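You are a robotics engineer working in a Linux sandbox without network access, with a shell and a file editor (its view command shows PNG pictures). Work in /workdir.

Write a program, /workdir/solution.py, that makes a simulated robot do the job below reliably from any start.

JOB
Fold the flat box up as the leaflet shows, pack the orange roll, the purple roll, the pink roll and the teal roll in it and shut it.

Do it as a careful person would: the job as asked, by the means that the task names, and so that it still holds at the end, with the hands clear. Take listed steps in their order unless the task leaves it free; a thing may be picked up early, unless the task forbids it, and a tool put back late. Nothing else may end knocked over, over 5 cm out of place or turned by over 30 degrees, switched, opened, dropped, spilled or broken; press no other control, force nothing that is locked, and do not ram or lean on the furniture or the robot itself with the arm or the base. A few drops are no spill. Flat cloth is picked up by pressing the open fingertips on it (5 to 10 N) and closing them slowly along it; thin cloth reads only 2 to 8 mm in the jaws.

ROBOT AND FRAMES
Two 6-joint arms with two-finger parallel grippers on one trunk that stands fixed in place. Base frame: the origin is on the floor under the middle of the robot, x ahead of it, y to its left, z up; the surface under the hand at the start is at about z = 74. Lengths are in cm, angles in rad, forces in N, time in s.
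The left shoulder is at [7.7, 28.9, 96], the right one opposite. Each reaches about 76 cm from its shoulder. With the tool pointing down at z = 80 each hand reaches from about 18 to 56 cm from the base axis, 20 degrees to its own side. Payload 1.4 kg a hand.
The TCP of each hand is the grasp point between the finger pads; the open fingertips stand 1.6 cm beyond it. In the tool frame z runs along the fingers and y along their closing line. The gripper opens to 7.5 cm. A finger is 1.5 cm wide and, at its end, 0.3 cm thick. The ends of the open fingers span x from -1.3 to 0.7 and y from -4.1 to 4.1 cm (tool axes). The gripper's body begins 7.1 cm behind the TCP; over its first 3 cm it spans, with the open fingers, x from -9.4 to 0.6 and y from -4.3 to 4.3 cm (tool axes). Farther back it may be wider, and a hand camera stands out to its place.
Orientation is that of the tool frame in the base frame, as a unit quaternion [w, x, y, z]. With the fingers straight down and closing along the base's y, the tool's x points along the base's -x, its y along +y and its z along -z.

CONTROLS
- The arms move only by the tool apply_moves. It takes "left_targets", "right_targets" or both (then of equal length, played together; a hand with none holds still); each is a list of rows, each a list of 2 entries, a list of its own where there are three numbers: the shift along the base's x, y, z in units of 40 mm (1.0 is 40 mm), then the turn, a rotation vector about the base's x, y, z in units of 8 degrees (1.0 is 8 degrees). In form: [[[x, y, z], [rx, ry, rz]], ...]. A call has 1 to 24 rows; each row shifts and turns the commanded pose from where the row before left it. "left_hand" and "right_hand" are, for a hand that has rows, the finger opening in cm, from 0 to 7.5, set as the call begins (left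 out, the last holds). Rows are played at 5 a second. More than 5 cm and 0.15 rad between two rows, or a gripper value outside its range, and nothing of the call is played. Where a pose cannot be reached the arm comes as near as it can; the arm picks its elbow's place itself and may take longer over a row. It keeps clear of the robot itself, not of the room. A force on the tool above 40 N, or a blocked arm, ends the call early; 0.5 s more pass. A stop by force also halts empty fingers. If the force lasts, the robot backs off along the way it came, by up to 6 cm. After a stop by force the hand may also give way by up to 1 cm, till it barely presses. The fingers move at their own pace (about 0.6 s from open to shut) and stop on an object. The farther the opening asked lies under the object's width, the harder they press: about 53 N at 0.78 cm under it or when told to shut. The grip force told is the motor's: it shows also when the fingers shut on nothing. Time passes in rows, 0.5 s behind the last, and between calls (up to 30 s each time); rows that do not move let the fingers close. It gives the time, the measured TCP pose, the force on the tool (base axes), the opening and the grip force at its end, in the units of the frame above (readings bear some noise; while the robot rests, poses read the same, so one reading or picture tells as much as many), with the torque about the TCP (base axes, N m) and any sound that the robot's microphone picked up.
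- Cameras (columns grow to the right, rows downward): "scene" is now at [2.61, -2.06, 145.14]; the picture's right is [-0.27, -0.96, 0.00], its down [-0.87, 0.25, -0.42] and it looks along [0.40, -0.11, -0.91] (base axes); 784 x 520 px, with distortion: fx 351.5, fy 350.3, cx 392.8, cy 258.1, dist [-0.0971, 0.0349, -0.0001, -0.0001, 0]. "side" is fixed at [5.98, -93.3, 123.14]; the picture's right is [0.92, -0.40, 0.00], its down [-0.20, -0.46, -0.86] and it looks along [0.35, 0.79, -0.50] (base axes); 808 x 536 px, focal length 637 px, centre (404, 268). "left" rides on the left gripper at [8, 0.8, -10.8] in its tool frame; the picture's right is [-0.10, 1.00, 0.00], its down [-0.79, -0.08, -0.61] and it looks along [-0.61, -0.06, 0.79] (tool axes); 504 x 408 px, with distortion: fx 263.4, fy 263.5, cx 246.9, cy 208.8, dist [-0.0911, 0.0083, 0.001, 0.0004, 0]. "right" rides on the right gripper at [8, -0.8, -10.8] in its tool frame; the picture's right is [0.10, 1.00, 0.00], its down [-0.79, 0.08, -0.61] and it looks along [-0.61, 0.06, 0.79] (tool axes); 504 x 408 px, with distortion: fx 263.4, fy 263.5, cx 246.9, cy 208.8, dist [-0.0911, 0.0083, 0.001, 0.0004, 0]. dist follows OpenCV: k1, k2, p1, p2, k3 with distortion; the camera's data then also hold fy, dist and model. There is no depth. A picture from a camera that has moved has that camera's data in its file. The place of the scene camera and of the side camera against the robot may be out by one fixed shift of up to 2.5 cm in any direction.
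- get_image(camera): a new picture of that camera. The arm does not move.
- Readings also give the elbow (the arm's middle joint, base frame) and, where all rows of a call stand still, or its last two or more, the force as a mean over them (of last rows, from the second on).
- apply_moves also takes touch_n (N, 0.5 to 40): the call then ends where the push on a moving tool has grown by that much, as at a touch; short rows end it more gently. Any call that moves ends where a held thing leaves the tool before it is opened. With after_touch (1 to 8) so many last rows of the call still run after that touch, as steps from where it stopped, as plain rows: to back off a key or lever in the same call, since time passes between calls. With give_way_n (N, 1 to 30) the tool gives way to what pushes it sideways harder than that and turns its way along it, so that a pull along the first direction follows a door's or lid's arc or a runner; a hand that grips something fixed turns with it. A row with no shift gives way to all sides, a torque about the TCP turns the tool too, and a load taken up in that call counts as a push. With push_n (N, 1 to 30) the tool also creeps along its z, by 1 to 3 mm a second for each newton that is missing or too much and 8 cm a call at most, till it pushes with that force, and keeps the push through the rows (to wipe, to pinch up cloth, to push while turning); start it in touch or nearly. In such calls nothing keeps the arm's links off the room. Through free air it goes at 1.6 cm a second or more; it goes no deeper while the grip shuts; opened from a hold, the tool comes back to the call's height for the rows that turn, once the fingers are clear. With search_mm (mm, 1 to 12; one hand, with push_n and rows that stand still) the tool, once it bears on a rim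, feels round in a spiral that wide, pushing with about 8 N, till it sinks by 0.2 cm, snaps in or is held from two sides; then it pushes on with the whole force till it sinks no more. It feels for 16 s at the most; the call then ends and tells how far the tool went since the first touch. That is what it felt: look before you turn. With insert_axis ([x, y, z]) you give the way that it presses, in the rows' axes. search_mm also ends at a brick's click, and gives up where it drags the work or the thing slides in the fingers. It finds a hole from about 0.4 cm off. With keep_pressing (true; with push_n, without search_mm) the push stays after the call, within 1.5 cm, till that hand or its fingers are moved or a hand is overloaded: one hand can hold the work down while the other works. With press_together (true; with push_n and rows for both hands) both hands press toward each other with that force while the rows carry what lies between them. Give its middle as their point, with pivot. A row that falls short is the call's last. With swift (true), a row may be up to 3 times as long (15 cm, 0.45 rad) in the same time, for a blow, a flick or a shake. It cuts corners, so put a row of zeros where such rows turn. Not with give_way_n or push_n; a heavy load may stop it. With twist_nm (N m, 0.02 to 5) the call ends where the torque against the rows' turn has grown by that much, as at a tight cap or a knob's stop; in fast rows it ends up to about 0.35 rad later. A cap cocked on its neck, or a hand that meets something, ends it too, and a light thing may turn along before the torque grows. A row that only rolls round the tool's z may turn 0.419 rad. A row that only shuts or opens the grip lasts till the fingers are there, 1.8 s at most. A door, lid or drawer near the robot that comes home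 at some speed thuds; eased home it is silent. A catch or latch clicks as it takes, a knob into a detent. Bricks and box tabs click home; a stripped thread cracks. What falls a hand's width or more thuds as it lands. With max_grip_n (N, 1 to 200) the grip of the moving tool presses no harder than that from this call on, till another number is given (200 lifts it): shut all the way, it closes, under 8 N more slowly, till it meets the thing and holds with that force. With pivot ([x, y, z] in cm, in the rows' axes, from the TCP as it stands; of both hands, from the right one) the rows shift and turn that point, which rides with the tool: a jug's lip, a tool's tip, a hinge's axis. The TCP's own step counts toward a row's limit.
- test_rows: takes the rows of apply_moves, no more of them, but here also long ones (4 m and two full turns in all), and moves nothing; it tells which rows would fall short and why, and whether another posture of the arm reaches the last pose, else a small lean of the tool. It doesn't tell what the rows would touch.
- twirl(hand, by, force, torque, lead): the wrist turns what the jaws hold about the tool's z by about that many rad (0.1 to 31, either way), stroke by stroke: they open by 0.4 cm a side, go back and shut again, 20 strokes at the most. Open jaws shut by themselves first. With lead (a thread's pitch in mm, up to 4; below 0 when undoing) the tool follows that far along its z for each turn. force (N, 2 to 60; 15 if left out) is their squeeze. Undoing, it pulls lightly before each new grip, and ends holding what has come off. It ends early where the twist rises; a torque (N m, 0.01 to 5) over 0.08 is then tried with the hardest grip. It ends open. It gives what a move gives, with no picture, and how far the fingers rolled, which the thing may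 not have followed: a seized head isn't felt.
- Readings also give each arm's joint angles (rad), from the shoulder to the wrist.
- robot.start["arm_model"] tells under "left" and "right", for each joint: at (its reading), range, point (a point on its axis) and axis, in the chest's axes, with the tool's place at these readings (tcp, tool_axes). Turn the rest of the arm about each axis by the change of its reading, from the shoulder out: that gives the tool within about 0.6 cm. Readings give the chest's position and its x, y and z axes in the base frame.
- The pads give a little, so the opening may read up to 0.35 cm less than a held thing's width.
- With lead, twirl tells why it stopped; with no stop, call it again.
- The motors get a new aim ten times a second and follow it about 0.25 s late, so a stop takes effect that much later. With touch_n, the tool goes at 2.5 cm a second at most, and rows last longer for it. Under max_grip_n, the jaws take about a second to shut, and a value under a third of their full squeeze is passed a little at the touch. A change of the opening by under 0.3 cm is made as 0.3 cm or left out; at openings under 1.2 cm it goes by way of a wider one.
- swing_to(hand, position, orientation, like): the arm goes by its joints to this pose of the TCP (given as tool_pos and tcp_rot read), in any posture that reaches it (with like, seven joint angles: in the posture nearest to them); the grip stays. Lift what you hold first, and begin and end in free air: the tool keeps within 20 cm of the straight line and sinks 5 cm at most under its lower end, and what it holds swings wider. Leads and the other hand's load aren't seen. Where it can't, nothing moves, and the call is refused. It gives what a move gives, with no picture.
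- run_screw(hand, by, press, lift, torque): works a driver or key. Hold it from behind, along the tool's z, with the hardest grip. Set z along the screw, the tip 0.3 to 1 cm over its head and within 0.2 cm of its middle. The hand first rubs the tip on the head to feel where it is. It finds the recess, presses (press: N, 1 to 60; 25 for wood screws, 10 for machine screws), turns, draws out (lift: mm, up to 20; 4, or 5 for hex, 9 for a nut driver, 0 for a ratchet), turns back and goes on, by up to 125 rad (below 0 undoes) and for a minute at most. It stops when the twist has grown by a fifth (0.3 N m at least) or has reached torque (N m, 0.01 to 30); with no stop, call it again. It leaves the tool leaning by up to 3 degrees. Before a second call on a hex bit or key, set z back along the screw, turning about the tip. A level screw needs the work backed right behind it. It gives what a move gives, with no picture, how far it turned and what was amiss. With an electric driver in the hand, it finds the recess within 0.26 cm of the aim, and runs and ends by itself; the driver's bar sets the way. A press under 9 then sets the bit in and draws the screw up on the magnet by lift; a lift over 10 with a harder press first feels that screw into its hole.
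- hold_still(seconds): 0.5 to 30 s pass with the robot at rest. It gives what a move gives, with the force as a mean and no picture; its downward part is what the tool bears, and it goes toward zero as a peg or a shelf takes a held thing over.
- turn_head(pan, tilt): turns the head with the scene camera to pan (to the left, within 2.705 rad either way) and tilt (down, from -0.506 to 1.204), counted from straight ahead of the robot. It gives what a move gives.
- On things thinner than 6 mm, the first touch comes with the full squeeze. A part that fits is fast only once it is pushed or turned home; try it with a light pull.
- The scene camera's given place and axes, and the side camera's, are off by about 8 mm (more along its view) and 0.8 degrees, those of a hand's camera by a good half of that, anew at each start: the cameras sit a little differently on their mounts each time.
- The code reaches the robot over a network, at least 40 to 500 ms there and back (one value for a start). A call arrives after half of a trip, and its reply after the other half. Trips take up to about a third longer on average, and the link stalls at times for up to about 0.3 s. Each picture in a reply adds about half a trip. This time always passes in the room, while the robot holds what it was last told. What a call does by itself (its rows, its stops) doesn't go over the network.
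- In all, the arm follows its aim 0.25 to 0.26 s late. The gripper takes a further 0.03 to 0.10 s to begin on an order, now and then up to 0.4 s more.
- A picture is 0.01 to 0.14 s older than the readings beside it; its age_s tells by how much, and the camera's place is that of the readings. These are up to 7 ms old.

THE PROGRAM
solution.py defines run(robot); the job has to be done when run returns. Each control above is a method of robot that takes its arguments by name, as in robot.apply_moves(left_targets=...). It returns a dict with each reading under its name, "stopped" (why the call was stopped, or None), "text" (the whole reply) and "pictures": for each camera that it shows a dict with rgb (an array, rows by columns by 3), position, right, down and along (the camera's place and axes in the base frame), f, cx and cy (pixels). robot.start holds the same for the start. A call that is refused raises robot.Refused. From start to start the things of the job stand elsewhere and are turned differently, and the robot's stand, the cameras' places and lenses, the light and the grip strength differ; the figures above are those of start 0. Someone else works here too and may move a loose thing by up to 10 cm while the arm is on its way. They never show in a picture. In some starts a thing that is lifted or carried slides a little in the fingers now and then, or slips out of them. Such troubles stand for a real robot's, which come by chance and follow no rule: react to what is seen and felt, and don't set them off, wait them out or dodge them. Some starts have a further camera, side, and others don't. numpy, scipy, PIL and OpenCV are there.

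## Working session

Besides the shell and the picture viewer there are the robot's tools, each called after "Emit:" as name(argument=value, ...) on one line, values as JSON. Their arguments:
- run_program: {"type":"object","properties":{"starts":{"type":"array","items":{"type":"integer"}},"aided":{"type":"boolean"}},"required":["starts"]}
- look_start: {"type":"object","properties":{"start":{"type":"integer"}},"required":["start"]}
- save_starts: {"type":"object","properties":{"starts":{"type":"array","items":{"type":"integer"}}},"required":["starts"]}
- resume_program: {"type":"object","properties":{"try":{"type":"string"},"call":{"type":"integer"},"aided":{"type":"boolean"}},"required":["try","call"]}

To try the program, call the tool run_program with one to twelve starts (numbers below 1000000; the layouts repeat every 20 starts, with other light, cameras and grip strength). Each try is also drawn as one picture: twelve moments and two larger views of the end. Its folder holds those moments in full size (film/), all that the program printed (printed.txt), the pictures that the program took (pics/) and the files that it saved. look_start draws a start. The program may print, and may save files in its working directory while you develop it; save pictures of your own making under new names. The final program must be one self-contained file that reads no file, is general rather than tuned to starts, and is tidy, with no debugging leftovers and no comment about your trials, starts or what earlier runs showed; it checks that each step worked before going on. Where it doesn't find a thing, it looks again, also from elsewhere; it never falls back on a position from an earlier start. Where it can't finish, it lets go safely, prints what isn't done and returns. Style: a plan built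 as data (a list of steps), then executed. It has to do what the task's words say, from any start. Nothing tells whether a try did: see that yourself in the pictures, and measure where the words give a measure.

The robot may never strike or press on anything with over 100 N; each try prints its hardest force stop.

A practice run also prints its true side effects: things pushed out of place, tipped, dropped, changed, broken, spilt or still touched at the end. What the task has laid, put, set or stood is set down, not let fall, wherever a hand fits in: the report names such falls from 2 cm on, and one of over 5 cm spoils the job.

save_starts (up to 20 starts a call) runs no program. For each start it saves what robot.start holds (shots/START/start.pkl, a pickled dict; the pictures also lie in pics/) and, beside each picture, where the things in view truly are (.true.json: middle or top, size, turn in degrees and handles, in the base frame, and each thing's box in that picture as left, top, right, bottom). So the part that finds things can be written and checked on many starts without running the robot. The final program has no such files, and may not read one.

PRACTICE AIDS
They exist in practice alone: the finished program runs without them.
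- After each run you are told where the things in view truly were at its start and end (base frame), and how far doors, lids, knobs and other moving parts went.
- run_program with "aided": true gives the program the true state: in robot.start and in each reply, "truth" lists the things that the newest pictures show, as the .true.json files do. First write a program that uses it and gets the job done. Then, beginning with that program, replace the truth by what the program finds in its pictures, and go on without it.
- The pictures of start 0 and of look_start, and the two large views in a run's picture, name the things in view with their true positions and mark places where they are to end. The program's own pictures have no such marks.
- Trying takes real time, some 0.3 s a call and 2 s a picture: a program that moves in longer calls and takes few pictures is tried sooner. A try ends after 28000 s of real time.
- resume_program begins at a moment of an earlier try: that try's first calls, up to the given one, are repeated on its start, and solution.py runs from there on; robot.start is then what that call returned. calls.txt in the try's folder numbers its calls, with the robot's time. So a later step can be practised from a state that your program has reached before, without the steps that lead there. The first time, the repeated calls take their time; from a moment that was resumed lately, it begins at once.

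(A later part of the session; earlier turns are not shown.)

```bash
cd /workdir && for s in 11 9 4; do echo "#### $s"; sed -n '/== 4/,/== 10/p' runs/106_start$s/notes.txt | grep -v -E "^(thumb|brace|curl|ear)" | sed -E 's/^(FOLD [^|]*)\|.*/\1/' | cut -c1-150; done
```

```text
#### 11
== 4 fold the far side up call 29
room ['plan_thumb', 'plan_curl', 'plan_thumb'] 0.72 0.99 [ 37.5 -24.   -5. ]
slide [ 38.8 -27.3  -1.4] [ 37.5  -24.    -1.42] {'right': array([0., 0., 0.])}
FOLD fs 0>14 est 1 rest 3 S25 
FOLD fs 1>22 est 5 rest 5 S20 
FOLD fs 5>18 est 5 rest 6 S8 
FOLD fs 5>18 est 5 rest 6 S10 
FOLD fs 5>25 est 7 rest 7 S6 
FOLD fs 7>24 est 7 rest 14 S18 
FOLD fs 7>28 est 9 rest 15 S8 
FOLD fs 9>32 est 11 rest 21 S10 
FOLD fs 11>40 est 16 rest 27 S6 
274 pass fs71/76 B31,-26,3 d2.2,-0.1,2.2
275 seen fs71/68 B31,-26,3 d1.5,-0.2,2.3
299 pass fs79/92 B30,-26,3 d0.7,-0.3,2.1
300 seen fs79/88 B30,-26,3 d0.5,-0.1,1.9
300 done 416s B30,-26,3 d0.5,-0.1,1.9
== 5 fold the near side up call 300
room ['plan_thumb', 'plan_curl', 'plan_thumb'] 0 1 [ 36. -24.  -5.]
slide [ 29.7 -25.5   1.1] [ 36. -24.  -5.] {'right': array([ -0., -30.,   0.]), 'left': array([-0., 15.,  0.])}
FOLD ns 0>14 est 1 rest 4 S25 
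room ['plan_thumb'] 0 1 [ 36. -24.  -5.]
slide [ 33.9 -24.3  -3.8] [ 36.   -24.    -3.82] {'right': array([0., 0., 0.])}
FOLD ns 1>39 est 16 rest 20 S20 
STOP 392 stopped in row 5 (right hand): the held thing left the tool; the commanded pose is now the measured one
403 pass ns73/79 B36,-24,-4 d1.3,0.7,1.8
404 seen ns73/68 B36,-24,-4 d1.6,0.8,1.6
425 pass ns79/92 B37,-24,-5 d2.4,1.0,0.8
426 seen ns79/82 B37,-24,-5 d2.4,0.8,2.1
448 pass ns81/94 B38,-24,-6 d2.8,0.9,1.4
449 seen ns81/92 B38,-24,-6 d2.9,0.7,1.8
449 done 234s B38,-24,-6 d2.9,0.7,1.8
== 6 fold the far back ear in call 449
478 done 80s fbe88/89 B38,-24,-5 d2.1,1.0,3.2
== 7 fold the far front ear in call 478
506 done 76s ffe82/84 B39,-24,-3 d2.0,0.8,2.4
== 8 fold the near front ear in call 506
534 done 77s nfe88/91 B38,-24,-4 d1.5,0.8,0.6
== 9 fold the near back ear in call 534
549 done 45s nbe89/91 B39,-24,-2 d2.1,0.7,3.8
== 10 fold the front wall up call 549
#### 9
== 4 fold the far side up call 27
room ['plan_thumb', 'plan_curl', 'plan_thumb'] 0.05 0.98 [ 39. -16. -10.]
slide [ 44.5 -14.6   9.4] [ 39. -16. -10.] {'right': array([  0., -30.,   0.]), 'left': array([-0., 15.,  0.])}
slide [ 40.7 -16.5  -5.9] [ 39. -16. -10.] {'right': array([ -0., -30.,   0.]), 'left': array([-4., 15.,  0.])}
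FOLD fs 0>14 est 1 rest 4 S25 
FOLD fs 1>27 est 8 rest 5 S20 
FOLD fs 8>44 est 19 rest 17 S8 
STOP 166 stopped in row 2 (right hand): the force on the tool passed its limit at 40 N (the readings are from after the
FAILED the fingers missed the far side
168 failed fs13/2 B36,-15,-3 d-2.1,1.2,3.5
FOLD fs 2>42 est 17 rest 33 S8 
STOP 210 stopped in row 4 (right hand): the held thing left the tool; the commanded pose is now the measured one
223 pass fs78/85 ffe-8/0 fbe-8/0 B38,-14,-7 d-0.6,1.7,1.2
224 seen fs78/75 B38,-14,-7 d-0.8,1.2,0.7
254 pass fs82/92 B37,-14,-7 d-1.5,0.7,0.6
255 seen fs82/82 B37,-14,-7 d-1.1,0.9,0.1
281 pass fs83/94 B37,-14,-7 d-1.4,0.4,0.4
282 seen fs83/80 B37,-14,-7 d-0.9,0.8,-0.1
282 done 393s B37,-14,-7 d-0.9,0.8,-0.1
== 5 fold the near side up call 282
FOLD ns 0>21 est 5 rest 8 S25 
FOLD ns 5>43 est 18 rest 25 S8 
STOP 330 stopped in row 4 (right hand): the held thing left the tool; the commanded pose is now the measured one
343 pass ns74/79 B37,-15,-7 d-1.2,0.0,1.3
344 seen ns74/70 B37,-15,-7 d-0.6,0.7,0.6
367 pass ns81/92 B38,-15,-8 d0.4,1.0,-0.4
368 seen ns81/84 B38,-15,-8 d-0.1,0.9,1.0
368 done 129s B38,-15,-8 d-0.1,0.9,1.0
== 6 fold the far back ear in call 368
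394 done 66s fbe89/89 B38,-15,-8 d-0.3,0.9,0.6
== 7 fold the far front ear in call 394
STOP 406 stopped in row 3 (left hand): the arm was blocked (hand on something outside); the commanded pose is now the m
FAILED stopped in row 3 (left hand): the arm was blocked (hand on something outside); the commanded pose is now the measured one
406 failed B38,-15,-8 d-0.4,0.9,0.6
STOP 426 stopped in row 3 (left hand): the arm was blocked (hand on something outside); the commanded pose is now the m
FAILED stopped in row 3 (left hand): the arm was blocked (hand on something outside); the commanded pose is now the measured one
426 failed B38,-15,-7 d-0.5,1.5,0.5
460 done 194s ffe84/84 B38,-15,-8 d-0.6,1.0,-0.8
== 8 fold the near front ear in call 460
491 done 75s nfe91/91 B37,-14,-7 d-1.3,1.6,1.1
== 9 fold the near back ear in call 491
519 done 62s nbe91/91 B37,-14,-7 d-0.6,0.7,0.6
== 10 fold the front wall up call 519
#### 4
== 4 fold the far side up call 28
FOLD fs 0>21 est 5 rest 4 S25 
FOLD fs 5>18 est 5 rest 5 S8 
FOLD fs 5>17 est 5 rest 6 S10 
FOLD fs 5>30 est 10 rest 10 S6 
FOLD fs 10>26 est 10 rest 12 S18 
FOLD fs 10>38 est 15 rest 24 S8 
173 pass fs73/79 B28,-17,25 d0.9,-0.9,-0.6
174 seen fs73/69 B28,-17,25 d0.3,-0.4,-0.7
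204 pass fs78/92 B28,-18,26 d-0.7,-0.5,0.5
205 seen fs78/76 B28,-18,26 d-0.1,-0.3,-0.2
233 pass fs79/94 B27,-18,26 d-1.1,-0.4,0.1
234 seen fs79/79 B27,-18,26 d-0.2,-0.3,-0.1
234 done 323s B27,-18,26 d-0.2,-0.3,-0.1
== 5 fold the near side up call 234
room ['plan_thumb', 'plan_curl', 'plan_thumb'] 0 1 [ 37.5 -18.   -5. ]
slide [ 27.3 -17.4  26.1] [ 37.5 -18.   -5. ] {'right': array([  0., -30.,   0.]), 'left': array([ 4., 11.,  0.])}
FOLD ns 0>21 est 5 rest 5 S25 
FOLD ns 5>43 est 18 rest 19 S8 
324 pass ns72/76 B36,-19,-2 d-0.1,-0.4,-1.0
325 seen ns72/69 B36,-19,-2 d0.1,-0.1,-0.9
349 pass ns80/92 B37,-19,-2 d0.5,-0.1,-1.1
350 seen ns80/79 B37,-19,-2 d0.4,0.0,-0.5
373 pass ns82/94 B38,-19,-3 d1.3,0.3,-1.4
374 seen B38,-19,-3 d1.3,0.0,0.0
374 done 219s B38,-19,-3 d1.3,0.0,0.0
== 6 fold the far back ear in call 374
403 done 79s fbe87/89 B37,-19,-4 d0.2,0.1,-1.5
== 7 fold the far front ear in call 403
431 done 90s ffe79/80 B37,-19,-4 d-0.3,-0.2,-0.8
== 8 fold the near front ear in call 431
461 done 69s nfe88/91 B36,-19,-5 d-0.4,-0.1,-1.6
== 9 fold the near back ear in call 461
477 done 50s nbe90/91 B36,-19,-5 d0.1,-0.2,0.1
== 10 fold the front wall up call 477
```

```bash
cd /workdir && sed -n '/== 4/,/== 6/p' runs/106_start14/notes.txt | grep -v -E "^(brace|curl|ear)" | sed -E 's/^(FOLD [^|]*)\|.*/\1/' | cut -c1-150; for s in 14 11; do echo "## $s"; sed -n '/== 5/,/== 6/p' runs/106_start$s/log.txt | grep -A1 -E "^# total" | grep -v '^--' | paste - - | sed -E 's/ T[-0-9,]+//g; s/bear:[0-9]+ //; s/# total //' | cut -c1-190 | tail -14; done
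```

```text
== 4 fold the far side up call 30
thumb ['far side'] right 0 0 -1 38.0 rest 0 inset 3.0 depth 0.0
FOLD fs 0>14 est 1 rest 4 S25 
thumb ['far side'] right 0 0 -1 38.0 rest 1 inset 0.9 depth 0.0
FOLD fs 1>40 est 16 rest 15 S20 
97 pass fs79/85 B35,-18,-33 d0.5,1.2,0.2
98 seen fs79/75 B35,-18,-33 d0.2,0.7,0.3
thumb ['far side'] right 0 0 -1 38.0 rest 75 inset 4.8 depth 2.4
123 pass fs84/92 ffe-5/0 fbe-5/0 B34,-18,-32 d-0.5,0.6,1.2
124 seen fs84/82 B34,-18,-32 d-0.1,0.4,0.6
thumb ['far side'] right 0 0 -1 38.0 rest 82 inset 5.2 depth 2.4
147 pass fs86/94 ffe-8/0 fbe-8/0 B34,-18,-32 d-0.5,0.4,0.6
148 seen fs86/83 B34,-18,-32 d-0.1,0.3,0.0
148 done 212s B34,-18,-32 d-0.1,0.3,0.0
== 5 fold the near side up call 148
thumb ['near side'] right 3 0 1 38.0 rest 0 inset 3.0 depth 0.0
FOLD ns 0>14 est 1 rest 2 S25 
thumb ['near side'] right 3 0 1 38.0 rest 1 inset 0.9 depth 0.0
FOLD ns 1>39 est 16 rest 16 S20 
206 pass ns76/82 B34,-19,-33 d-0.4,-0.6,-0.3
207 seen ns76/73 B34,-19,-33 d0.1,-0.1,-0.1
thumb ['near side'] right 0 0 1 38.0 rest 73 inset 4.8 depth 2.4
229 pass ns83/92 nfe-4/0 nbe-4/0 B34,-19,-33 d0.9,-0.1,0.1
230 seen ns83/81 B34,-19,-33 d0.6,0.1,0.5
thumb ['near side'] right 0 0 1 38.0 rest 81 inset 5.1 depth 2.4
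254 pass ns86/94 nfe-8/0 nbe-9/0 B34,-19,-33 d0.5,0.4,0.6
255 seen ns86/85 B34,-19,-33 d0.5,0.2,0.8
255 done 186s B34,-19,-33 d0.5,0.2,0.8
== 6 fold the far back ear in call 255
## 14
87 roll 17 opening 6.01 wider -0.08 inset 4.77	221 R3 e0.2,0.7,0.2 r1,-1,0 F-4,-1,26 o5.2g0 | ns104
100 roll 24 opening 5.36 wider 0.09 inset 4.77	222 R2 e0.1,0.7,0.2 r1,0,0 F-5,-2,25 o4.4g0 | ns116
113 roll 27 opening 4.54 wider 0.15 inset 4.77	223 R2 e0.1,0.7,0.1 r1,0,0 F-4,-2,24 o3.6g1 | ns135
126 roll 27 opening 3.88 wider -0.01 inset 4.77	224 R2 e0.1,1.2,0.2 r3,0,0 F2,3,22 o3.2g4 | ns140 nfe-10 nbe-10
140 roll 25 opening 3.33 wider 0.10 inset 4.77	225 R3 e-0.6,1.1,0.3 r3,2,-1 F2,2,21 o2.7g4 | ns142 nfe-18 nbe-18
153 roll 20 opening 2.86 wider 0.09 inset 4.77	226 R3 e-1.3,1.1,0.3 r3,4,-1 F2,2,22 o2.2g4 | 
166 roll 12 opening 2.50 wider -0.01 inset 4.77	227 R4 e-1.2,1.1,0.3 r3,3,0 F0,3,12 o7.4g0 | ns83 nfe-4 nbe-4
94 roll 20 opening 5.96 wider -0.05 inset 5.12	246 R3 e0.2,0.0,0.0 r-1,-1,0 F-3,-1,25 o4.9g0 | ns113
107 roll 25 opening 5.24 wider -0.07 inset 5.12	247 R2 e0.2,0.1,0.1 r0,-1,0 F-3,0,26 o4.2g0 | ns129
119 roll 25 opening 4.50 wider -0.03 inset 5.12	248 R2 e0.4,0.4,0.1 r0,-1,1 F0,2,26 o3.8g4 | ns138 nfe-8 nbe-8
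132 roll 24 opening 3.96 wider 0.09 inset 5.12	249 R2 e-0.1,0.4,0.2 r2,1,0 F2,2,22 o3.3g5 | ns143 nfe-18 nbe-18
145 roll 21 opening 3.47 wider 0.04 inset 5.12	250 R3 e-0.8,0.3,0.3 r2,3,-1 F2,0,21 o2.8g4 | ns147 nfe-24 nbe-24
157 roll 16 opening 3.05 wider -0.04 inset 5.12	251 R3 e-0.9,0.5,0.7 r2,3,-1 F2,2,26 o2.5g3 | nfe-26 nbe-26
170 roll 8 opening 2.78 wider -0.01 inset 5.12	252 R4 e0.2,0.7,0.0 r2,-1,0 F2,3,12 o7.4g0 | ns86 nfe-8 nbe-9
## 11
82 roll 15 opening 5.99 wider -0.09 inset 4.52	417 R3 e0.3,0.3,0.0 r0,0,0 F-4,1,22 o4.9g0 | ns105
96 roll 23 opening 5.34 wider -0.20 inset 4.52	418 R3 e0.1,0.3,0.2 r0,0,0 F-5,1,23 o4.4g0 d7/0.22/0.28 | ns115
110 roll 28 opening 4.54 wider 0.10 inset 4.52	419 R2 e0.0,0.2,0.3 r0,1,0 F-6,0,23 o3.6g0 d7/0.24/0.30 | ns130
124 roll 29 opening 3.75 wider 0.09 inset 4.52	420 R2 e0.0,0.3,0.2 r1,0,0 F1,1,21 o3.0g4 d6/0.24/0.31 | ns138 nfe-6 nbe-6
138 roll 27 opening 3.16 wider 0.09 inset 4.52	421 R3 e-0.7,0.3,0.2 r1,2,0 F1,0,21 o2.5g4 | ns140 nfe-11 nbe-11
152 roll 22 opening 2.64 wider 0.11 inset 4.52	422 R4 e-1.6,0.2,0.2 r1,3,0 F0,1,22 o2.1g5 | ns138 nfe-8 nbe-8
166 roll 13 opening 2.26 wider 0.09 inset 4.52	423 R4 e-1.4,0.4,0.2 r1,3,-1 F1,1,12 o7.3g0 | ns79 nfe-0 nbe-0
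95 roll 20 opening 5.96 wider -0.12 inset 5.17	440 R2 e0.0,0.1,0.2 r-1,0,0 F-5,0,23 o5.1g0 | ns104
107 roll 24 opening 5.23 wider 0.10 inset 5.17	441 R2 e0.0,0.1,0.2 r0,1,0 F-5,1,24 o4.3g0 d6/0.20/0.26 | ns115
120 roll 25 opening 4.51 wider 0.09 inset 5.17	442 R2 e0.3,0.2,0.1 r1,-1,0 F0,2,22 o3.7g0 | ns131
132 roll 24 opening 3.99 wider -0.04 inset 5.17	443 R2 e0.1,0.3,0.1 r1,0,0 F2,1,21 o3.2g4 | ns138 nfe-8 nbe-8
145 roll 21 opening 3.50 wider -0.00 inset 5.17	444 R3 e-0.6,0.3,0.1 r1,1,0 F0,1,22 o2.9g4 | nfe-10 nbe-10
157 roll 16 opening 3.10 wider 0.09 inset 5.17	445 R3 e-1.4,0.1,0.1 r1,3,0 F0,0,20 o2.6g5 | ns135 nfe-3 nbe-3
170 roll 8 opening 2.83 wider 0.04 inset 5.17	446 R4 e-1.2,0.3,0.1 r1,2,0 F1,1,13 o7.4g0 | ns81 nfe-1 nbe-1
```

```bash
cd /workdir && sed -n 1,135p src/a_geom.py
```

```text
import copy
import itertools

import cv2
import numpy as np
from scipy.spatial.transform import Rotation

# ---------------------------------------------------------------- geometry
# Lengths are in cm. Hinge angles and leans are in degrees, joint angles in radians.

TABLE = 74.0
X, Y, UP = np.eye(3)
HANDS = ("left", "right")


class Failed(Exception):
    """A step did not work."""


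def vec(*values):
    return np.array(values, float)


def unit(v):
    return v / (np.linalg.norm(v, axis=-1, keepdims=True) + 1e-12)


def sin(degrees):
    return np.sin(np.radians(degrees))


def cos(degrees):
    return np.cos(np.radians(degrees))


def turn(axis, degrees):
    return cv2.Rodrigues(np.asarray(axis, float) * np.radians(degrees))[0]


def rotation_vector(R):
    return Rotation.from_matrix(R).as_rotvec()


def about(k, radians):
    """Rotations about base axis k, for an array of angles."""
    i, j = (k + 1) % 3, (k + 2) % 3
    R = np.zeros(np.shape(radians) + (3, 3))
    R[..., k, k] = 1
    R[..., i, i] = R[..., j, j] = np.cos(radians)
    R[..., j, i] = np.sin(radians)
    R[..., i, j] = -R[..., j, i]
    return R


def between(a, b, t):
    """The pose a share t of the way from pose a to pose b."""
    return a[0] + (b[0] - a[0]) * t, cv2.Rodrigues(rotation_vector(b[1] @ a[1].T) * t)[0] @ a[1]


# ---------------------------------------------------------------- the arms' shape

SHOULDER, UPPER_ARM, FOREARM, WRIST = vec(2, 0, 0), vec(0, 0, 26.4), vec(24.5, 0, 6), vec(7.4, 0, 0)
WRIST_TO_TCP = vec(4.4, 0, 16.63)
TOOL_AT_ZERO = np.array([[0, 0, 1.0], [0, 1, 0], [-1, 0, 0]])
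LOWEST = vec(-2.58, -1.536, -1.536, -1.536, -1.536, -2.059)
HIGHEST = vec(2.58, 2.059, 1.483, 1.536, 1.536, 2.059)
STRETCHED = vec(0, 0, .52, 0, 0, 0)     # plans keep this far from the lowest angles, where the elbow is straight
TIP = 1.8
WIDE = 7.4

# Balls (x, y, z, radius; tool axes) that cover a finger, counted from its pad, and the rest of the hand.
FINGER_BALLS = np.array([(x, y, z, r) for xs, y, z, r in (
    ((0,), .2, 1.0, .8), ((-.3, -1.6), .3, -.3, 1.0), ((-.4, -2.1, -3.5), .5, -2.0, 1.25),
    ((-.6, -3, -5.2), .9, -3.9, 1.5), ((-.7, -3.2, -5.7, -8), 1.2, -5.9, 1.7)) for x in xs])
HAND_BALLS = np.array([(x, y, -8.3, 2.4) for x in (-1.4, -4.4, -7.4) for y in (-2.4, 2.4)]
                      + [(-4.4, 0, z, 3.3) for z in (-10.5, -13.5, -16.5)]
                      + [(1, 0, -12.3, 1.5), (3.5, 0, -12.3, 1.5), (6, 0, -12.3, 1.5), (8.6, 0, -12.1, 2.4)])
LINK_RADII = vec(4.2, 4.2, 4.2, 4.2, 4.2, 4.2, 4.2, 4.2, 4.6, 5.4, 4.4)
UPPER_BALLS = slice(2 * len(FINGER_BALLS), 2 * len(FINGER_BALLS) + 4)


class Linkage:
    """Kinematics of one arm. Joints are counted from the pose with the upper arm up and the hand ahead."""

    def __init__(self, base):
        self.base = base

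    def frames(self, q):
        """Joint places, joint axes and the tool's pose."""
        yaw = about(2, q[..., 0])
        upper, fore, pitch = (yaw @ about(1, q[..., 1:n].sum(-1)) for n in (2, 3, 4))
        R = pitch @ about(2, q[..., 4]) @ about(0, q[..., 5]) @ TOOL_AT_ZERO
        shoulder = self.base + yaw @ SHOULDER
        elbow = shoulder + upper @ UPPER_ARM
        bend = elbow + fore @ FOREARM
        wrist = bend + pitch @ WRIST
        places = np.stack([self.base + 0 * wrist, shoulder, elbow, bend, wrist, wrist], -2)
        axes = np.stack([yaw[..., 2], yaw[..., 1], yaw[..., 1], yaw[..., 1], pitch[..., 2], R[..., 2]], -2)
        return places, axes, wrist + R @ WRIST_TO_TCP, R

    def pose(self, q):
        return self.frames(q)[2:]

    def jacobian(self, q, point=None):
        places, axes, p, _ = self.frames(q)
        return np.vstack([np.cross(axes, (p if point is None else point) - places).T, axes.T])

    def joints(self, p, R):
        """The joints for a pose; beyond its length the arm is stretched toward it."""
        w = p - R @ WRIST_TO_TCP - self.base
        yaw = np.arctan2(w[..., 1], w[..., 0])
        M = about(2, -yaw) @ R @ TOOL_AT_ZERO.T
        pitch = np.arctan2(-M[..., 2, 0], M[..., 0, 0])
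        out = np.hypot(w[..., 0], w[..., 1]) - SHOULDER[0] - WRIST[0] * np.cos(pitch)
        up = w[..., 2] + WRIST[0] * np.sin(pitch)
        a, b = UPPER_ARM[2], np.linalg.norm(FOREARM)
        c = (out ** 2 + up ** 2 - a * a - b * b) / (2 * a * b)
        bend = np.arccos(np.clip(c, -1, .99))
        shoulder = np.arctan2(out, up) - np.arctan2(b * np.sin(bend), a + b * np.cos(bend))
        elbow = bend - np.arctan2(FOREARM[0], FOREARM[2])
        return np.stack([yaw, shoulder, elbow, pitch - shoulder - elbow,
                         np.arcsin(np.clip(M[..., 1, 0], -1, 1)), np.arctan2(-M[..., 1, 2], M[..., 1, 1])], -1)

    def balls(self, q, opening):
        """Centres and radii of balls that cover the arm: the fingers first, the camera last."""
        places, axes, p, R = self.frames(q)
        shoulder, elbow, bend, wrist = (places[..., k, :] for k in (1, 2, 3, 4))
        crook = elbow + about(2, q[..., 0]) @ about(1, q[..., 1] + q[..., 2]) @ vec(3, 0, 5.5)
        links = [shoulder + (elbow - shoulder) * t for t in (0, .25, .5, .75, 1)]
        links += [crook + (bend - crook) * t for t in (0, .25, .5, .75, 1)] + [wrist + 6.8 * axes[..., 4, :]]
        finger = FINGER_BALLS + [0, opening / 2, 0, 0]
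        hand = np.vstack([finger, finger * [1, -1, 1, 1], HAND_BALLS])
        on_hand = p[..., None, :] + hand[:, :3] @ np.swapaxes(R, -1, -2)
        n = 2 * len(finger)
        centres = np.concatenate([on_hand[..., :n, :], np.stack(links, -2), on_hand[..., n:, :]], -2)
```

```bash
cd /workdir && show(){ awk -v a=$2 -v b=$3 '$1!="#"{p=($1>=a && $1<=b)} p{print}' runs/$1/log.txt | sed -E 's/ T[-0-9,]+//g' | cut -c1-170; }; show 106_start9 394 406; echo; show 106_start9 155 168; echo; show 106_start14 846 857; echo; show 106_start11 790 803; cat l.sh
```

```text
394 fold_ear:1421 R3 e0.4,0.2,0.3 r0,-1,0 F3,0,-1 o3.0g0 | 
# 394 done 66s fbe89/89 B38,-15,-8 d-0.3,0.9,0.6
# == 7 fold the far front ear in call 394
# ear far front ear right [10.32 12.35  0.  ] [-1.  0.  0.] -1 [ 12.78 152.78]
395 let_go:1350 L5 e-0.4,-0.2,0.0 r0,0,0 F1,1,-1 o0.0g40 | 
396 rise:813 L5 e0.1,-0.3,0.1 r-1,0,0 F0,0,-1 o0.0g40 | 
# brace left [-6.  15.5  0.3] [ 0.7 -0.3 -0.7]
397 travel:878 L24 e-0.1,0.1,0.1 r0,0,0 F0,1,2 o0.0g39 | 
398 land:803 L10 e0.1,-0.2,0.3 r0,0,0 F-1,2,2 o0.0g40 | 
399 land:809 L2 e0.1,-0.3,0.4 r0,0,0 F-1,1,3 o0.0g40 | 
400 land:809 L2 e0.1,-0.2,0.3 r0,0,0 F-1,1,2 o0.0g40 | 
401 land:809 L2 e0.2,-0.2,0.3 r0,0,0 F-2,1,2 o0.0g41 | 
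402 land:809 L2 e0.4,-0.3,0.5 r0,-1,0 F-2,1,3 o0.0g40 | 
403 land:809 L2 e0.7,-0.5,0.8 r-1,-1,0 F-2,1,4 o0.0g41 | 
404 land:809 L2 e0.8,-0.7,1.1 r-1,-2,0 F-2,1,3 o0.0g40 | 
405 brace:1341 L3 e0.1,0.1,0.0 r0,-1,0 F2,-1,2 o0.0g40 | fbe88
# STOP 406 stopped in row 3 (left hand): the arm was blocked (hand on something outside); the commanded pose is now the m
406 brace:1341 L3 e0.0,0.1,-0.1 r0,0,0 F0,1,1 o0.0g40 d7/0.25/0.19 | 
# FAILED stopped in row 3 (left hand): the arm was blocked (hand on something outside); the commanded pose is now the measured one
# 406 failed B38,-15,-8 d-0.4,0.9,0.6

155 take_edge:1230 R5 e0.0,0.1,-0.4 r1,0,0 F6,3,-2 o4.1g0 | 
156 settle:799 R2 e-0.4,0.0,-0.1 r0,1,0 F-5,-1,-1 o4.1g0 | 
157 settle:799 R2 e0.1,0.1,0.3 r0,0,0 F-6,-4,0 o4.1g0 | 
158 settle:799 R2 e0.4,0.2,0.1 r0,-1,0 F-1,0,1 o4.1g0 | 
159 settle:799 R2 e0.0,0.0,-0.2 r0,0,0 F0,0,1 o4.1g0 | 
160 land:803 R5 e0.2,-0.1,-0.1 r0,0,0 F0,0,1 o4.1g0 | 
161 land:809 R2 e0.2,-0.1,-0.1 r0,0,0 F0,0,1 o4.1g0 | 
162 land:809 R2 e0.3,0.0,0.0 r0,0,0 F0,0,3 o4.1g0 | 
163 land:809 R2 e0.3,0.0,0.3 r0,0,0 F0,0,5 o4.1g0 | 
164 land:809 R2 e0.3,0.0,0.6 r0,-1,0 F0,0,7 o4.1g0 | 
165 take_edge:1240 R5 e0.7,0.1,-0.4 r0,-2,0 F0,1,0 o1.6g6 | fs26
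# STOP 166 stopped in row 2 (right hand): the force on the tool passed its limit at 40 N (the readings are from after the
166 take_edge:1240 R4 e1.2,0.3,-0.2 r1,-1,-1 F-3,-2,0 o1.5g0 | fs25 B37.3,-14.7,-5.0
167 take_edge:1240 R4 e0.9,0.3,-1.5 r1,-2,0 F5,2,2 o0.0g38 | fs15
168 take_edge:1240 R4 e1.2,0.3,-2.3 r1,-2,1 F6,2,2 o0.0g38 | fs13 B36.4,-15.0,-3.0,0.5
# FAILED the fingers missed the far side
# 168 failed fs13/2 B36,-15,-3 d-2.1,1.2,3.5

846 bear:1050 R3 e0.3,-1.4,-0.1 r-4,-1,0 F2,-1,1 o5.0g0 | 
847 rise:813 R5 e0.3,-0.7,0.0 r-2,0,1 F0,-1,-2 o5.0g0 | 
# FOLD flap 0>34 est 13 rest 18 S25 | -3:2 o6.2 g26 F5,28 c-3 | 1:7 o6.2 g25 F4,27 | 4:14 o6.1 g23 F4,27 | 7:22 o5.4 g14 F5,25 | 12:28 o4.6 g11 F4,20 b-0.2 | 17:38 o4.5 g
# back right -1.5 20 -1 63 0.8
# brace left [-3.   1.   0.3] [ 0.2 -0.6 -0.7]
848 travel:878 L24 e4.1,5.1,2.5 r1,3,12 F0,0,1 o0.0g22 d8/0.23/0.14 | 
849 travel:878 L5 e-0.3,0.2,-0.4 r0,1,0 F-1,0,0 o0.0g22 | 
850 land:803 L10 e-0.2,-0.1,0.0 r0,1,0 F0,0,2 o0.0g22 | 
851 land:809 L2 e-0.1,-0.1,0.1 r0,0,0 F0,1,2 o0.0g22 | 
852 land:809 L2 e0.0,-0.4,0.3 r-1,0,0 F-2,1,3 o0.0g22 | 
853 land:809 L2 e0.1,-0.5,0.7 r-1,0,0 F-1,1,4 o0.0g22 | 
854 land:809 L2 e0.2,-0.8,1.0 r-2,-1,0 F-2,1,6 o0.0g22 |  B35.5,-12.9,-2.0
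855 brace:1341 L3 e0.4,-0.9,0.4 r-2,-1,-1 F2,-4,5 o0.0g22 d7/0.23/0.16 | 
856 brace:1341 L2 e0.4,-1.0,0.5 r-2,-1,-1 F4,-3,7 o0.0g21 d10/0.30/0.20 | 
# STOP 857 stopped in row 1 (left hand): the arm was blocked (hand on something outside); the commanded pose is now the m
857 brace:1341 L1 e0.2,-0.6,0.0 r-1,-1,0 F0,1,3 o0.0g22 d10/0.32/0.21 | 
# FAILED stopped in row 1 (left hand): the arm was blocked (hand on something outside); the commanded pose is now the measured one
# 857 failed flap18/13 B35,-13,-2 d0.7,0.4,0.6

790 brace:1341 R2 e-0.4,0.0,-0.3 r-1,0,0 F1,0,16 o0.0g0 d7/0.32/0.24 | 
791 brace:1341 R1 e-0.4,0.0,-0.3 r-1,0,0 F1,-1,17 o0.0g0 d7/0.32/0.24 | 
792 travel:878 L23 e0.0,-0.1,0.0 r0,0,0 F-3,1,2 o7.4g0 | 
# look left 80/124 -0.6,0.0,-0.1 0.3,0.0,0.7 [50, 42]
794 roll_front:1531 L7 e-0.2,0.1,0.1 r0,0,0 F-4,0,2 o7.4g0 | 
795 settle:799 L2 e0.4,0.1,0.2 r0,0,0 F-3,3,2 o7.4g0 | 
796 settle:799 L2 e0.4,-0.1,0.3 r0,-1,0 F4,-1,-2 o7.4g0 | 
797 settle:799 L2 e0.4,0.1,0.1 r0,-1,1 F4,0,-1 o7.4g0 | 
798 settle:799 L2 e0.3,0.1,0.1 r0,-1,0 F4,-1,-2 o7.4g0 | 
# [ 47.    3.  -49.    7.4  -4.   20. ] 0 0
799 go:1542 L5 e-1.0,-0.9,-0.6 r0,1,-2 F5,0,-4 o7.5g1 | fw58
# [ 66.    3.  -54.    7.4  -5.   20. ] 0 0
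800 go:1542 L3 e-1.0,-0.5,-1.1 r1,1,-1 F1,3,-1 o7.5g2 | ffe84 fw71
# [ 85.    2.9 -58.    7.4  -5.5  20. ] 0 0
801 go:1542 L3 e-0.9,0.2,-1.3 r2,2,0 F0,7,1 o7.5g2 | fs78 ffe91 fw87
# [ 88.    2.7 -66.    6.6  -4.   14. ] 0 0
# STOP 802 stopped in row 2 (right hand): the force on the tool passed its limit at 40 N (the readings are from after the
802 go:1542 L3 e-0.8,0.2,-1.4 r10,3,0 F0,4,0 o6.6g0 | ffe86 fw76 wt34 B32.9,-23.1,-25.0
803 recover:776 R3 e-0.2,0.0,-0.1 r0,0,0 F-3,-2,18 o0.0g0 | ffe84 fw69
#!/bin/bash
# print the newest run's call log: l.sh [from call] [to call] [run]
d=$(ls -d runs/${3:-*}* | tail -1); awk -v a=${1:-0} -v b=${2:-99999} '$1=="#"{if(n>=a-1&&n<=b)print;next}{n=$1} n>=a&&n<=b' $d/log.txt | cut -c1-${W:-190}
```

```bash
cd /workdir && grep -h -B1 -A1 "was blocked" runs/0[89]*/log.txt runs/10*/log.txt | grep -v -E "^--|FAILED" | sed -E 's/ T[-0-9,]+//g; s/the arm was blocked//; s/; the commanded.*//' | cut -c1-130 | head -70
```

```text
856 brace:1341 L2 e0.4,-1.0,0.5 r-2,-1,-1 F4,-3,7 o0.0g21 d10/0.30/0.20 | 
# STOP 857 stopped in row 1 (left hand):  (hand on something outside)
857 brace:1341 L1 e0.2,-0.6,0.0 r-1,-1,0 F0,1,3 o0.0g22 d10/0.32/0.21 | 
# 857 failed flap18/13 B35,-13,-2 d0.7,0.4,0.6
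405 brace:1341 L3 e0.1,0.1,0.0 r0,-1,0 F2,-1,2 o0.0g40 | fbe88
# STOP 406 stopped in row 3 (left hand):  (hand on something outside)
406 brace:1341 L3 e0.0,0.1,-0.1 r0,0,0 F0,1,1 o0.0g40 d7/0.25/0.19 | 
# 406 failed B38,-15,-8 d-0.4,0.9,0.6
425 brace:1341 L3 e-0.5,0.1,0.0 r-1,-1,-2 F1,-2,2 o0.0g39 | 
# STOP 426 stopped in row 3 (left hand):  (hand on something outside)
426 brace:1341 L3 e-0.5,0.1,-0.1 r-1,-1,-2 F1,0,1 o0.0g39 d7/0.27/0.25 | 
# 426 failed B38,-15,-7 d-0.5,1.5,0.5
```

```bash
cd /workdir && show(){ awk -v a=$2 -v b=$3 '$1!="#"{p=($1>=a && $1<=b)} p{print}' runs/$1/log.txt | sed -E 's/ T[-0-9,]+//g' | cut -c1-150; }; show 106_start11 720 739; echo; show 106_start14 450 469; cat src/h_lid.py | sed -n 1,75p
```

```text
720 land:803 L4 e-0.1,0.2,0.2 r0,1,0 F-5,1,2 o3.0g0 | 
721 land:809 L2 e0.0,0.2,0.5 r0,0,0 F-5,2,4 o3.0g0 | 
722 land:809 L2 e0.2,0.1,0.8 r0,0,0 F-3,2,4 o3.0g0 | 
723 land:809 L2 e0.2,0.2,1.0 r0,0,0 F-4,4,6 o3.0g0 | 
724 take_edge:1240 L6 e1.4,-0.8,1.6 r-2,-3,0 F1,0,-1 o0.2g53 | fw5 wt31 iw22 B33.1,-23.5,-28.0
725 take_edge:1240 L5 e1.3,-0.5,0.9 r-1,-3,0 F1,-1,-3 o0.2g53 | fw10 wt30 iw20
726 take_edge:1240 L5 e1.2,0.2,0.3 r0,-3,0 F2,0,-3 o0.2g53 | fw14
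727 bend:1486 L3 e1.2,0.2,0.4 r0,-2,0 F0,5,-2 o0.2g53 | fw15 wt31
728 bend:1486 L4 e0.9,0.0,0.7 r-1,-2,-1 F-4,7,2 o0.2g53 | fw21 wt33
729 bend:1486 L4 e0.9,-0.1,0.6 r0,-2,-1 F-5,7,2 o0.2g53 | wt42
730 bend:1486 L4 e0.9,-0.1,0.7 r0,-2,-1 F-5,8,3 o0.2g53 | wt51
731 bend:1486 L4 e1.1,-0.1,0.7 r-1,-2,-1 F-3,9,4 o0.2g53 | wt60
732 bend:1486 L4 e1.0,-0.1,0.6 r0,-1,-1 F-4,10,2 o0.2g52 | fw20 wt71
733 bend:1486 L9 e1.2,0.0,0.7 r0,-2,0 F5,-2,-4 o0.2g53 | fw22 wt43 iw10 B33.0,-23.3,-27.0
734 bend:1486 L5 e0.5,-0.7,0.8 r-1,-1,-1 F-4,3,-3 o0.2g53 | fw44 wt33 iw6
735 bend:1486 L5 e0.3,-0.7,0.4 r-2,-1,-1 F-6,6,-5 o0.2g53 | fw57 wt30 iw5
736 bend:1486 L5 e0.5,-0.9,0.4 r-2,-1,-1 F-5,7,-4 o0.2g53 | ffe84 fw70 wt26 iw4
737 bend:1486 L10 e1.1,0.0,0.6 r0,-2,0 F6,-2,-2 o0.2g54 | ffe82 fw32 wt36 iw8
738 raise_front:1496 L4 e0.9,0.0,0.4 r0,-2,0 F0,0,0 o4.0g0 | wt35
739 raise_front:1497 L5 e0.3,-0.1,0.2 r0,-1,0 F-1,-1,-1 o4.0g0 | 
# 739 done 458s fw32/23 wt35/47 iw8/6 B33,-23,-27 d1.8,0.8,1.0
# == 11 roll the inner wall in and lock its tabs call 739
# roll left 0 -30 1

450 take_edge:1230 L6 e0.1,0.1,-0.1 r0,0,0 F1,1,2 o3.0g0 | 
451 land:803 L4 e-0.1,0.5,-0.1 r1,1,1 F-5,3,4 o3.0g0 | 
452 land:809 L2 e-0.1,0.4,0.2 r1,1,1 F-5,4,4 o3.0g0 | 
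453 land:809 L2 e-0.1,0.4,0.5 r1,1,1 F-6,4,7 o3.0g0 | 
454 take_edge:1240 L6 e0.2,0.1,0.5 r-1,0,1 F-3,2,1 o0.3g53 | wt28 iw11
455 take_edge:1240 L5 e0.2,0.2,0.1 r-1,0,0 F-2,1,-1 o0.3g54 | fw4 wt32 iw12
456 take_edge:1240 L5 e0.3,0.7,-0.3 r1,0,1 F-1,2,-1 o0.2g53 | fw8 wt35
457 bend:1486 L3 e0.3,0.4,0.0 r1,0,0 F-1,6,1 o0.2g53 | wt41
458 bend:1486 L4 e0.0,0.1,0.0 r0,0,0 F-5,8,3 o0.2g54 | wt54
459 bend:1486 L4 e0.0,0.0,0.0 r0,0,0 F-3,7,2 o0.2g53 | wt65
460 bend:1486 L4 e0.0,0.0,-0.1 r0,0,-1 F-5,8,2 o0.2g53 | fw6 wt76 iw11
461 bend:1486 L4 e0.1,-0.2,-0.1 r0,0,-1 F-4,9,2 o0.2g53 | fw5 wt87 iw10
462 bend:1486 L4 e0.2,-0.4,-0.1 r-1,0,-1 F-5,9,2 o0.2g53 | wt98 iw9
463 bend:1486 L9 e0.6,0.0,0.2 r0,-1,0 F4,-2,-2 o0.2g54 | fw10 wt63 iw3
464 bend:1486 L5 e-0.2,-0.2,0.3 r-1,0,0 F-5,4,-4 o0.2g53 | fw33 wt50 iw-0
465 bend:1486 L5 e-0.2,-0.3,0.3 r0,0,-1 F-7,7,-3 o0.2g53 | fw47 wt47 iw-1
466 bend:1486 L5 e-0.1,-0.6,0.4 r-1,0,-1 F-7,8,-3 o0.2g53 | fw60 wt43 iw-2
467 bend:1486 L10 e0.6,-0.1,0.3 r0,-1,0 F3,-3,0 o0.2g53 | fw23 wt54 iw2
468 raise_front:1496 L4 e0.4,-0.1,0.1 r0,-1,0 F1,-1,1 o4.0g0 | wt51
469 raise_front:1497 L5 e0.2,-0.2,-0.1 r0,0,0 F-1,1,-2 o4.0g0 | 
# 469 done 182s fw23/23 wt51/47 iw1/6 B37,-20,-16 d0.9,0.4,0.1
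# == 11 roll the inner wall in and lock its tabs call 469
# roll left -1.5 -20 1


# ---------------------------------------------------------------- the back wall and the lid
# The lid has no catch. The flap is creased only so far that it still springs against the inner wall, which holds the lid.

LID_CREASE, FLAP_CREASE = -12.58, -28.85
AJAR, TUCKING, CAGE = 60, 70, 4.5
STYLES = [(lean, flip) for lean in range(-40, 41, 10) for flip in (1, -1)]


FLAP_OVER, FLAP_REST = vec(100), vec(58)


def flap_grip(cut):
    """The roll with which the flap's edge is taken, and how deep."""
    roll = np.clip(cut.rests[0] - 40, -25, 0)
    return roll, pinch_depth(cut, roll)


def lid_lifting(cut, depth, most, back=0):
    """The poses of a hand that holds the flap, as the back wall rises to the angle most."""
    box, pose = cut.robot.box, cut.pinch(FLAP_REST, FLAP_REST[0] - 90, depth, back)[0]
    return [carried(pose, box, box.folded({"back wall": wall, "lid": min(wall / 2, 12)}), "lid") for wall in np.arange(0, most + 1, 7.)]


def plan_back(robot):
    cuts = [cut for cut in sections(robot, ["flap"]) if cut.arm.name == "right"]
    roll, depth = flap_grip(cuts[0])

    def rate(cut):
        poses = [cut.pinch(cut.rests, roll, depth, back)[0] for back in (6, 0)] + [cut.pinch(FLAP_OVER, FLAP_OVER[0] - 90, depth)[0]]
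        rooms = [cut.room(poses + lid_lifting(cut, depth, 63, back), 3, also=family("back wall")) for back in (0, 4)]
        cut.most = 7 * (np.argmax(np.r_[np.min(rooms, 0), -1] < 0) - 4)
        return cut.most - abs(cut.lean) / 4 - abs(cut.along)

    _, cut = best_of(cuts, rate)
    for most in range(cut.most, 42, -7):
        poses = lid_lifting(cut, depth, most)[::-2] + lid_lifting(cut, depth, most - 28, 4)[-1:]
        hold = base_hold(robot, cut.arm, poses, 8, (1, 4))
        if hold is not None:
            return (most - 35) / 20, (cut, most, hold)
    return 0, None


def raise_back(robot):
    """Pinch the flap's raised edge, crease the flap, and stand the lid and the back wall up by it."""
    cut, most, hold = planned(robot, plan_back)
    arm, (roll, depth) = cut.arm, flap_grip(cut)
    note("back", arm.name, cut.along, cut.lean, cut.flip, most, round(depth, 1))
    brace(robot, robot.other(arm), hold, 8)
    take_edge(robot, cut, roll, depth, vec(90 + roll), 3)
    steer(robot, cut, vec(90 + roll), FLAP_OVER, depth, 3, wait=2)
    steer(robot, cut, FLAP_OVER, FLAP_REST, depth, 0)
    path, away = lid_lifting(cut, depth, most), lid_lifting(cut, depth, most, 4)
    for i in range(0, len(path), 4):
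        robot.move(arm, *path[i:i + 4], swing=4, wait=1)
    wall = springs_back_to(most) - 5
    back = int(wall / 7)
    robot.move(arm, *path[:back - 1:-1], swing=4, wait=1)
    robot.move(arm, grip=3, wait=3)
    robot.move(arm, away[back], step=1.2)
    robot.box = robot.box.folded({"flap": 50, "back wall": wall - 3, "lid": 1})
    let_go(robot)
    return arm


def on_lid(box, wall, lid, along, roll, lean, flip, gap=0):
    """The open hand behind the lid with its front fingertip along from the lid's crease, and the load that closes the lid."""
    box = box.folded({"back wall": wall, "lid": lid})
    gap += max(0, (WIDTH["lid"] - along) * np.tan(np.radians(110 - wall - lid - roll)))
    tip = box.on("lid", (0, LID_CREASE - along, -HALF - gap))
    pose = placed(tip, tool(box.R[:, 1], roll, lean, flip), (.55 * np.sign(lean * flip), flip * (WIDE / 2 + HALF), TIP))
    return pose, wrench(box.turns[NAMES.index("lid")][:, 2] * 18 / along * (wall > 85), tip - pose[0])
```

```bash
cd /workdir && cat mont.py | head -30; python3 - <<'E'
import cv2,numpy as np
ims=[cv2.imread(f'runs/106_start11/fit_{n:04d}.jpg') for n in (300,426,449,671)]
ims=[cv2.resize(i,(655,530)) for i in ims]
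cv2.imwrite('v/m.png',np.vstack([np.hstack(ims[:2]),np.hstack(ims[2:])]))
E
grep -E "^# look" runs/106_start11/log.txt | sed -n '8,45p' | cut -c1-100
```

```text
import cv2,numpy as np,glob,sys
# usage: mont.py glob [cols] [crop x0,y0,x1,y1|-] [scale] [idx list]
fs=sorted(glob.glob(sys.argv[1])); cols=int(sys.argv[2]) if len(sys.argv)>2 else 4
if len(sys.argv)>5: fs=eval('fs'+sys.argv[5]) if sys.argv[5][0]=='[' else [fs[int(i)] for i in sys.argv[5].split(',')]
ims=[]
for f in fs:
    im=cv2.imread(f)
    if len(sys.argv)>3 and sys.argv[3]!='-':
        x0,y0,x1,y1=map(int,sys.argv[3].split(','));im=im[y0:y1,x0:x1]
    s=float(sys.argv[4]) if len(sys.argv)>4 else 1
    im=cv2.resize(im,None,fx=s,fy=s,interpolation=cv2.INTER_CUBIC if s>=1 else cv2.INTER_AREA)
    cv2.putText(im,f.split('/')[-1][:-4],(3,14),0,.5,(0,255,255),1);ims.append(im)
H=max(i.shape[0] for i in ims);W=max(i.shape[1] for i in ims)
ims=[cv2.copyMakeBorder(i,0,H-i.shape[0],0,W-i.shape[1],0) for i in ims]
ims+=[ims[0]*0]*(-len(ims)%cols)
cv2.imwrite('v/m.png',np.vstack([np.hstack(ims[k:k+cols]) for k in range(0,len(ims),cols)]))
# look left 281/292 0.0,0.1,-0.1 -0.2,0.0,0.3 [184]
# look scene 374/374 0.1,-1.0,0.1 0.3,0.2,0.3 [251, 251]
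# look right 207/219 -0.2,-0.1,0.1 0.3,0.2,0.3 [138]
# look right 239/256 -0.6,0.9,-0.1 0.1,0.1,-0.2 [156]
# look right 163/187 0.4,0.1,0.0 0.0,-0.1,0.1 [100]
# look right 188/207 0.3,0.0,0.0 0.1,-0.2,-0.1 [120]
# look right 200/225 0.6,0.2,0.0 0.0,-0.1,0.4 [123]
# look right 205/225 0.3,0.1,0.0 0.0,-0.1,0.0 [129]
# look right 197/216 0.5,0.0,0.0 0.0,0.0,-0.3 [123]
# look right 196/216 0.4,0.0,0.0 0.0,0.0,-0.1 [122]
# look right 181/210 0.8,0.1,0.0 -0.1,-0.1,-0.2 [111]
# look right 141/179 1.9,0.2,0.0 -0.1,0.0,-0.5 [59, 70]
# look right 115/159 2.6,0.2,0.0 -0.1,0.1,-0.9 [35, 51]
# look right 119/163 2.3,-0.8,0.1 -0.1,0.2,-0.4 [37, 76]
# look right 137/156 -0.8,0.0,0.0 -0.2,0.2,0.1 [91]
# look right 126/144 -0.4,-0.2,0.1 -0.2,0.3,-0.2 [89]
# look right 62/111 -0.3,0.2,0.0 0.0,0.0,-0.2 [32, 21]
# look right 90/92 0.3,0.9,-0.1 0.3,0.1,0.4 [60]
# look right 90/90 1.0,0.4,-0.2 0.2,0.0,-0.5 [61]
# look right 135/164 0.8,-0.1,-0.2 -0.3,0.1,-0.7 [72]
# look right 156/185 -0.7,-0.1,-0.2 0.1,0.2,1.6 [101]
# look right 162/197 0.6,0.1,-0.2 0.1,0.0,1.3 [104]
# look right 126/145 0.3,0.4,0.0 -0.1,0.0,-0.4 [84]
# look right 105/118 -0.3,-0.1,-0.1 -0.2,0.2,1.0 [69]
# look right 140/141 0.3,0.1,-0.1 -0.1,0.0,-0.2 [90]
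# look right 110/121 0.2,0.2,-0.1 0.0,0.1,0.2 [75]
# look right 84/110 0.1,-0.3,0.0 0.0,0.0,1.3 [52, 35]
# look right 93/118 -0.1,0.2,0.0 0.0,0.0,0.3 [57, 49]
# look right 74/114 0.2,-0.2,0.0 0.0,0.0,0.5 [36, 27]
# look right 110/167 -1.1,0.5,-0.2 -0.8,-0.3,0.4 [32, 62]
# look right 112/183 0.3,-1.0,0.0 0.0,0.0,-2.8 [39, 42]
# look right 97/131 -0.2,0.0,0.0 -0.1,-0.1,-0.9 [49, 42]
# look right 124/188 0.3,-0.1,0.0 0.1,0.1,1.3 [62, 61]
# look right 112/168 0.6,0.3,0.0 0.2,0.0,-1.8 [53, 49]
# look right 116/181 0.1,0.8,0.0 0.2,0.1,0.0 [58, 50]
# look right 132/183 0.1,0.4,0.0 0.2,0.1,-0.1 [66, 58]
# look right 78/86 -1.0,1.2,-0.1 0.3,0.2,-0.4 [50]
# look right 90/90 -3.8,2.5,-0.1 0.2,0.0,-7.1 [59]
```

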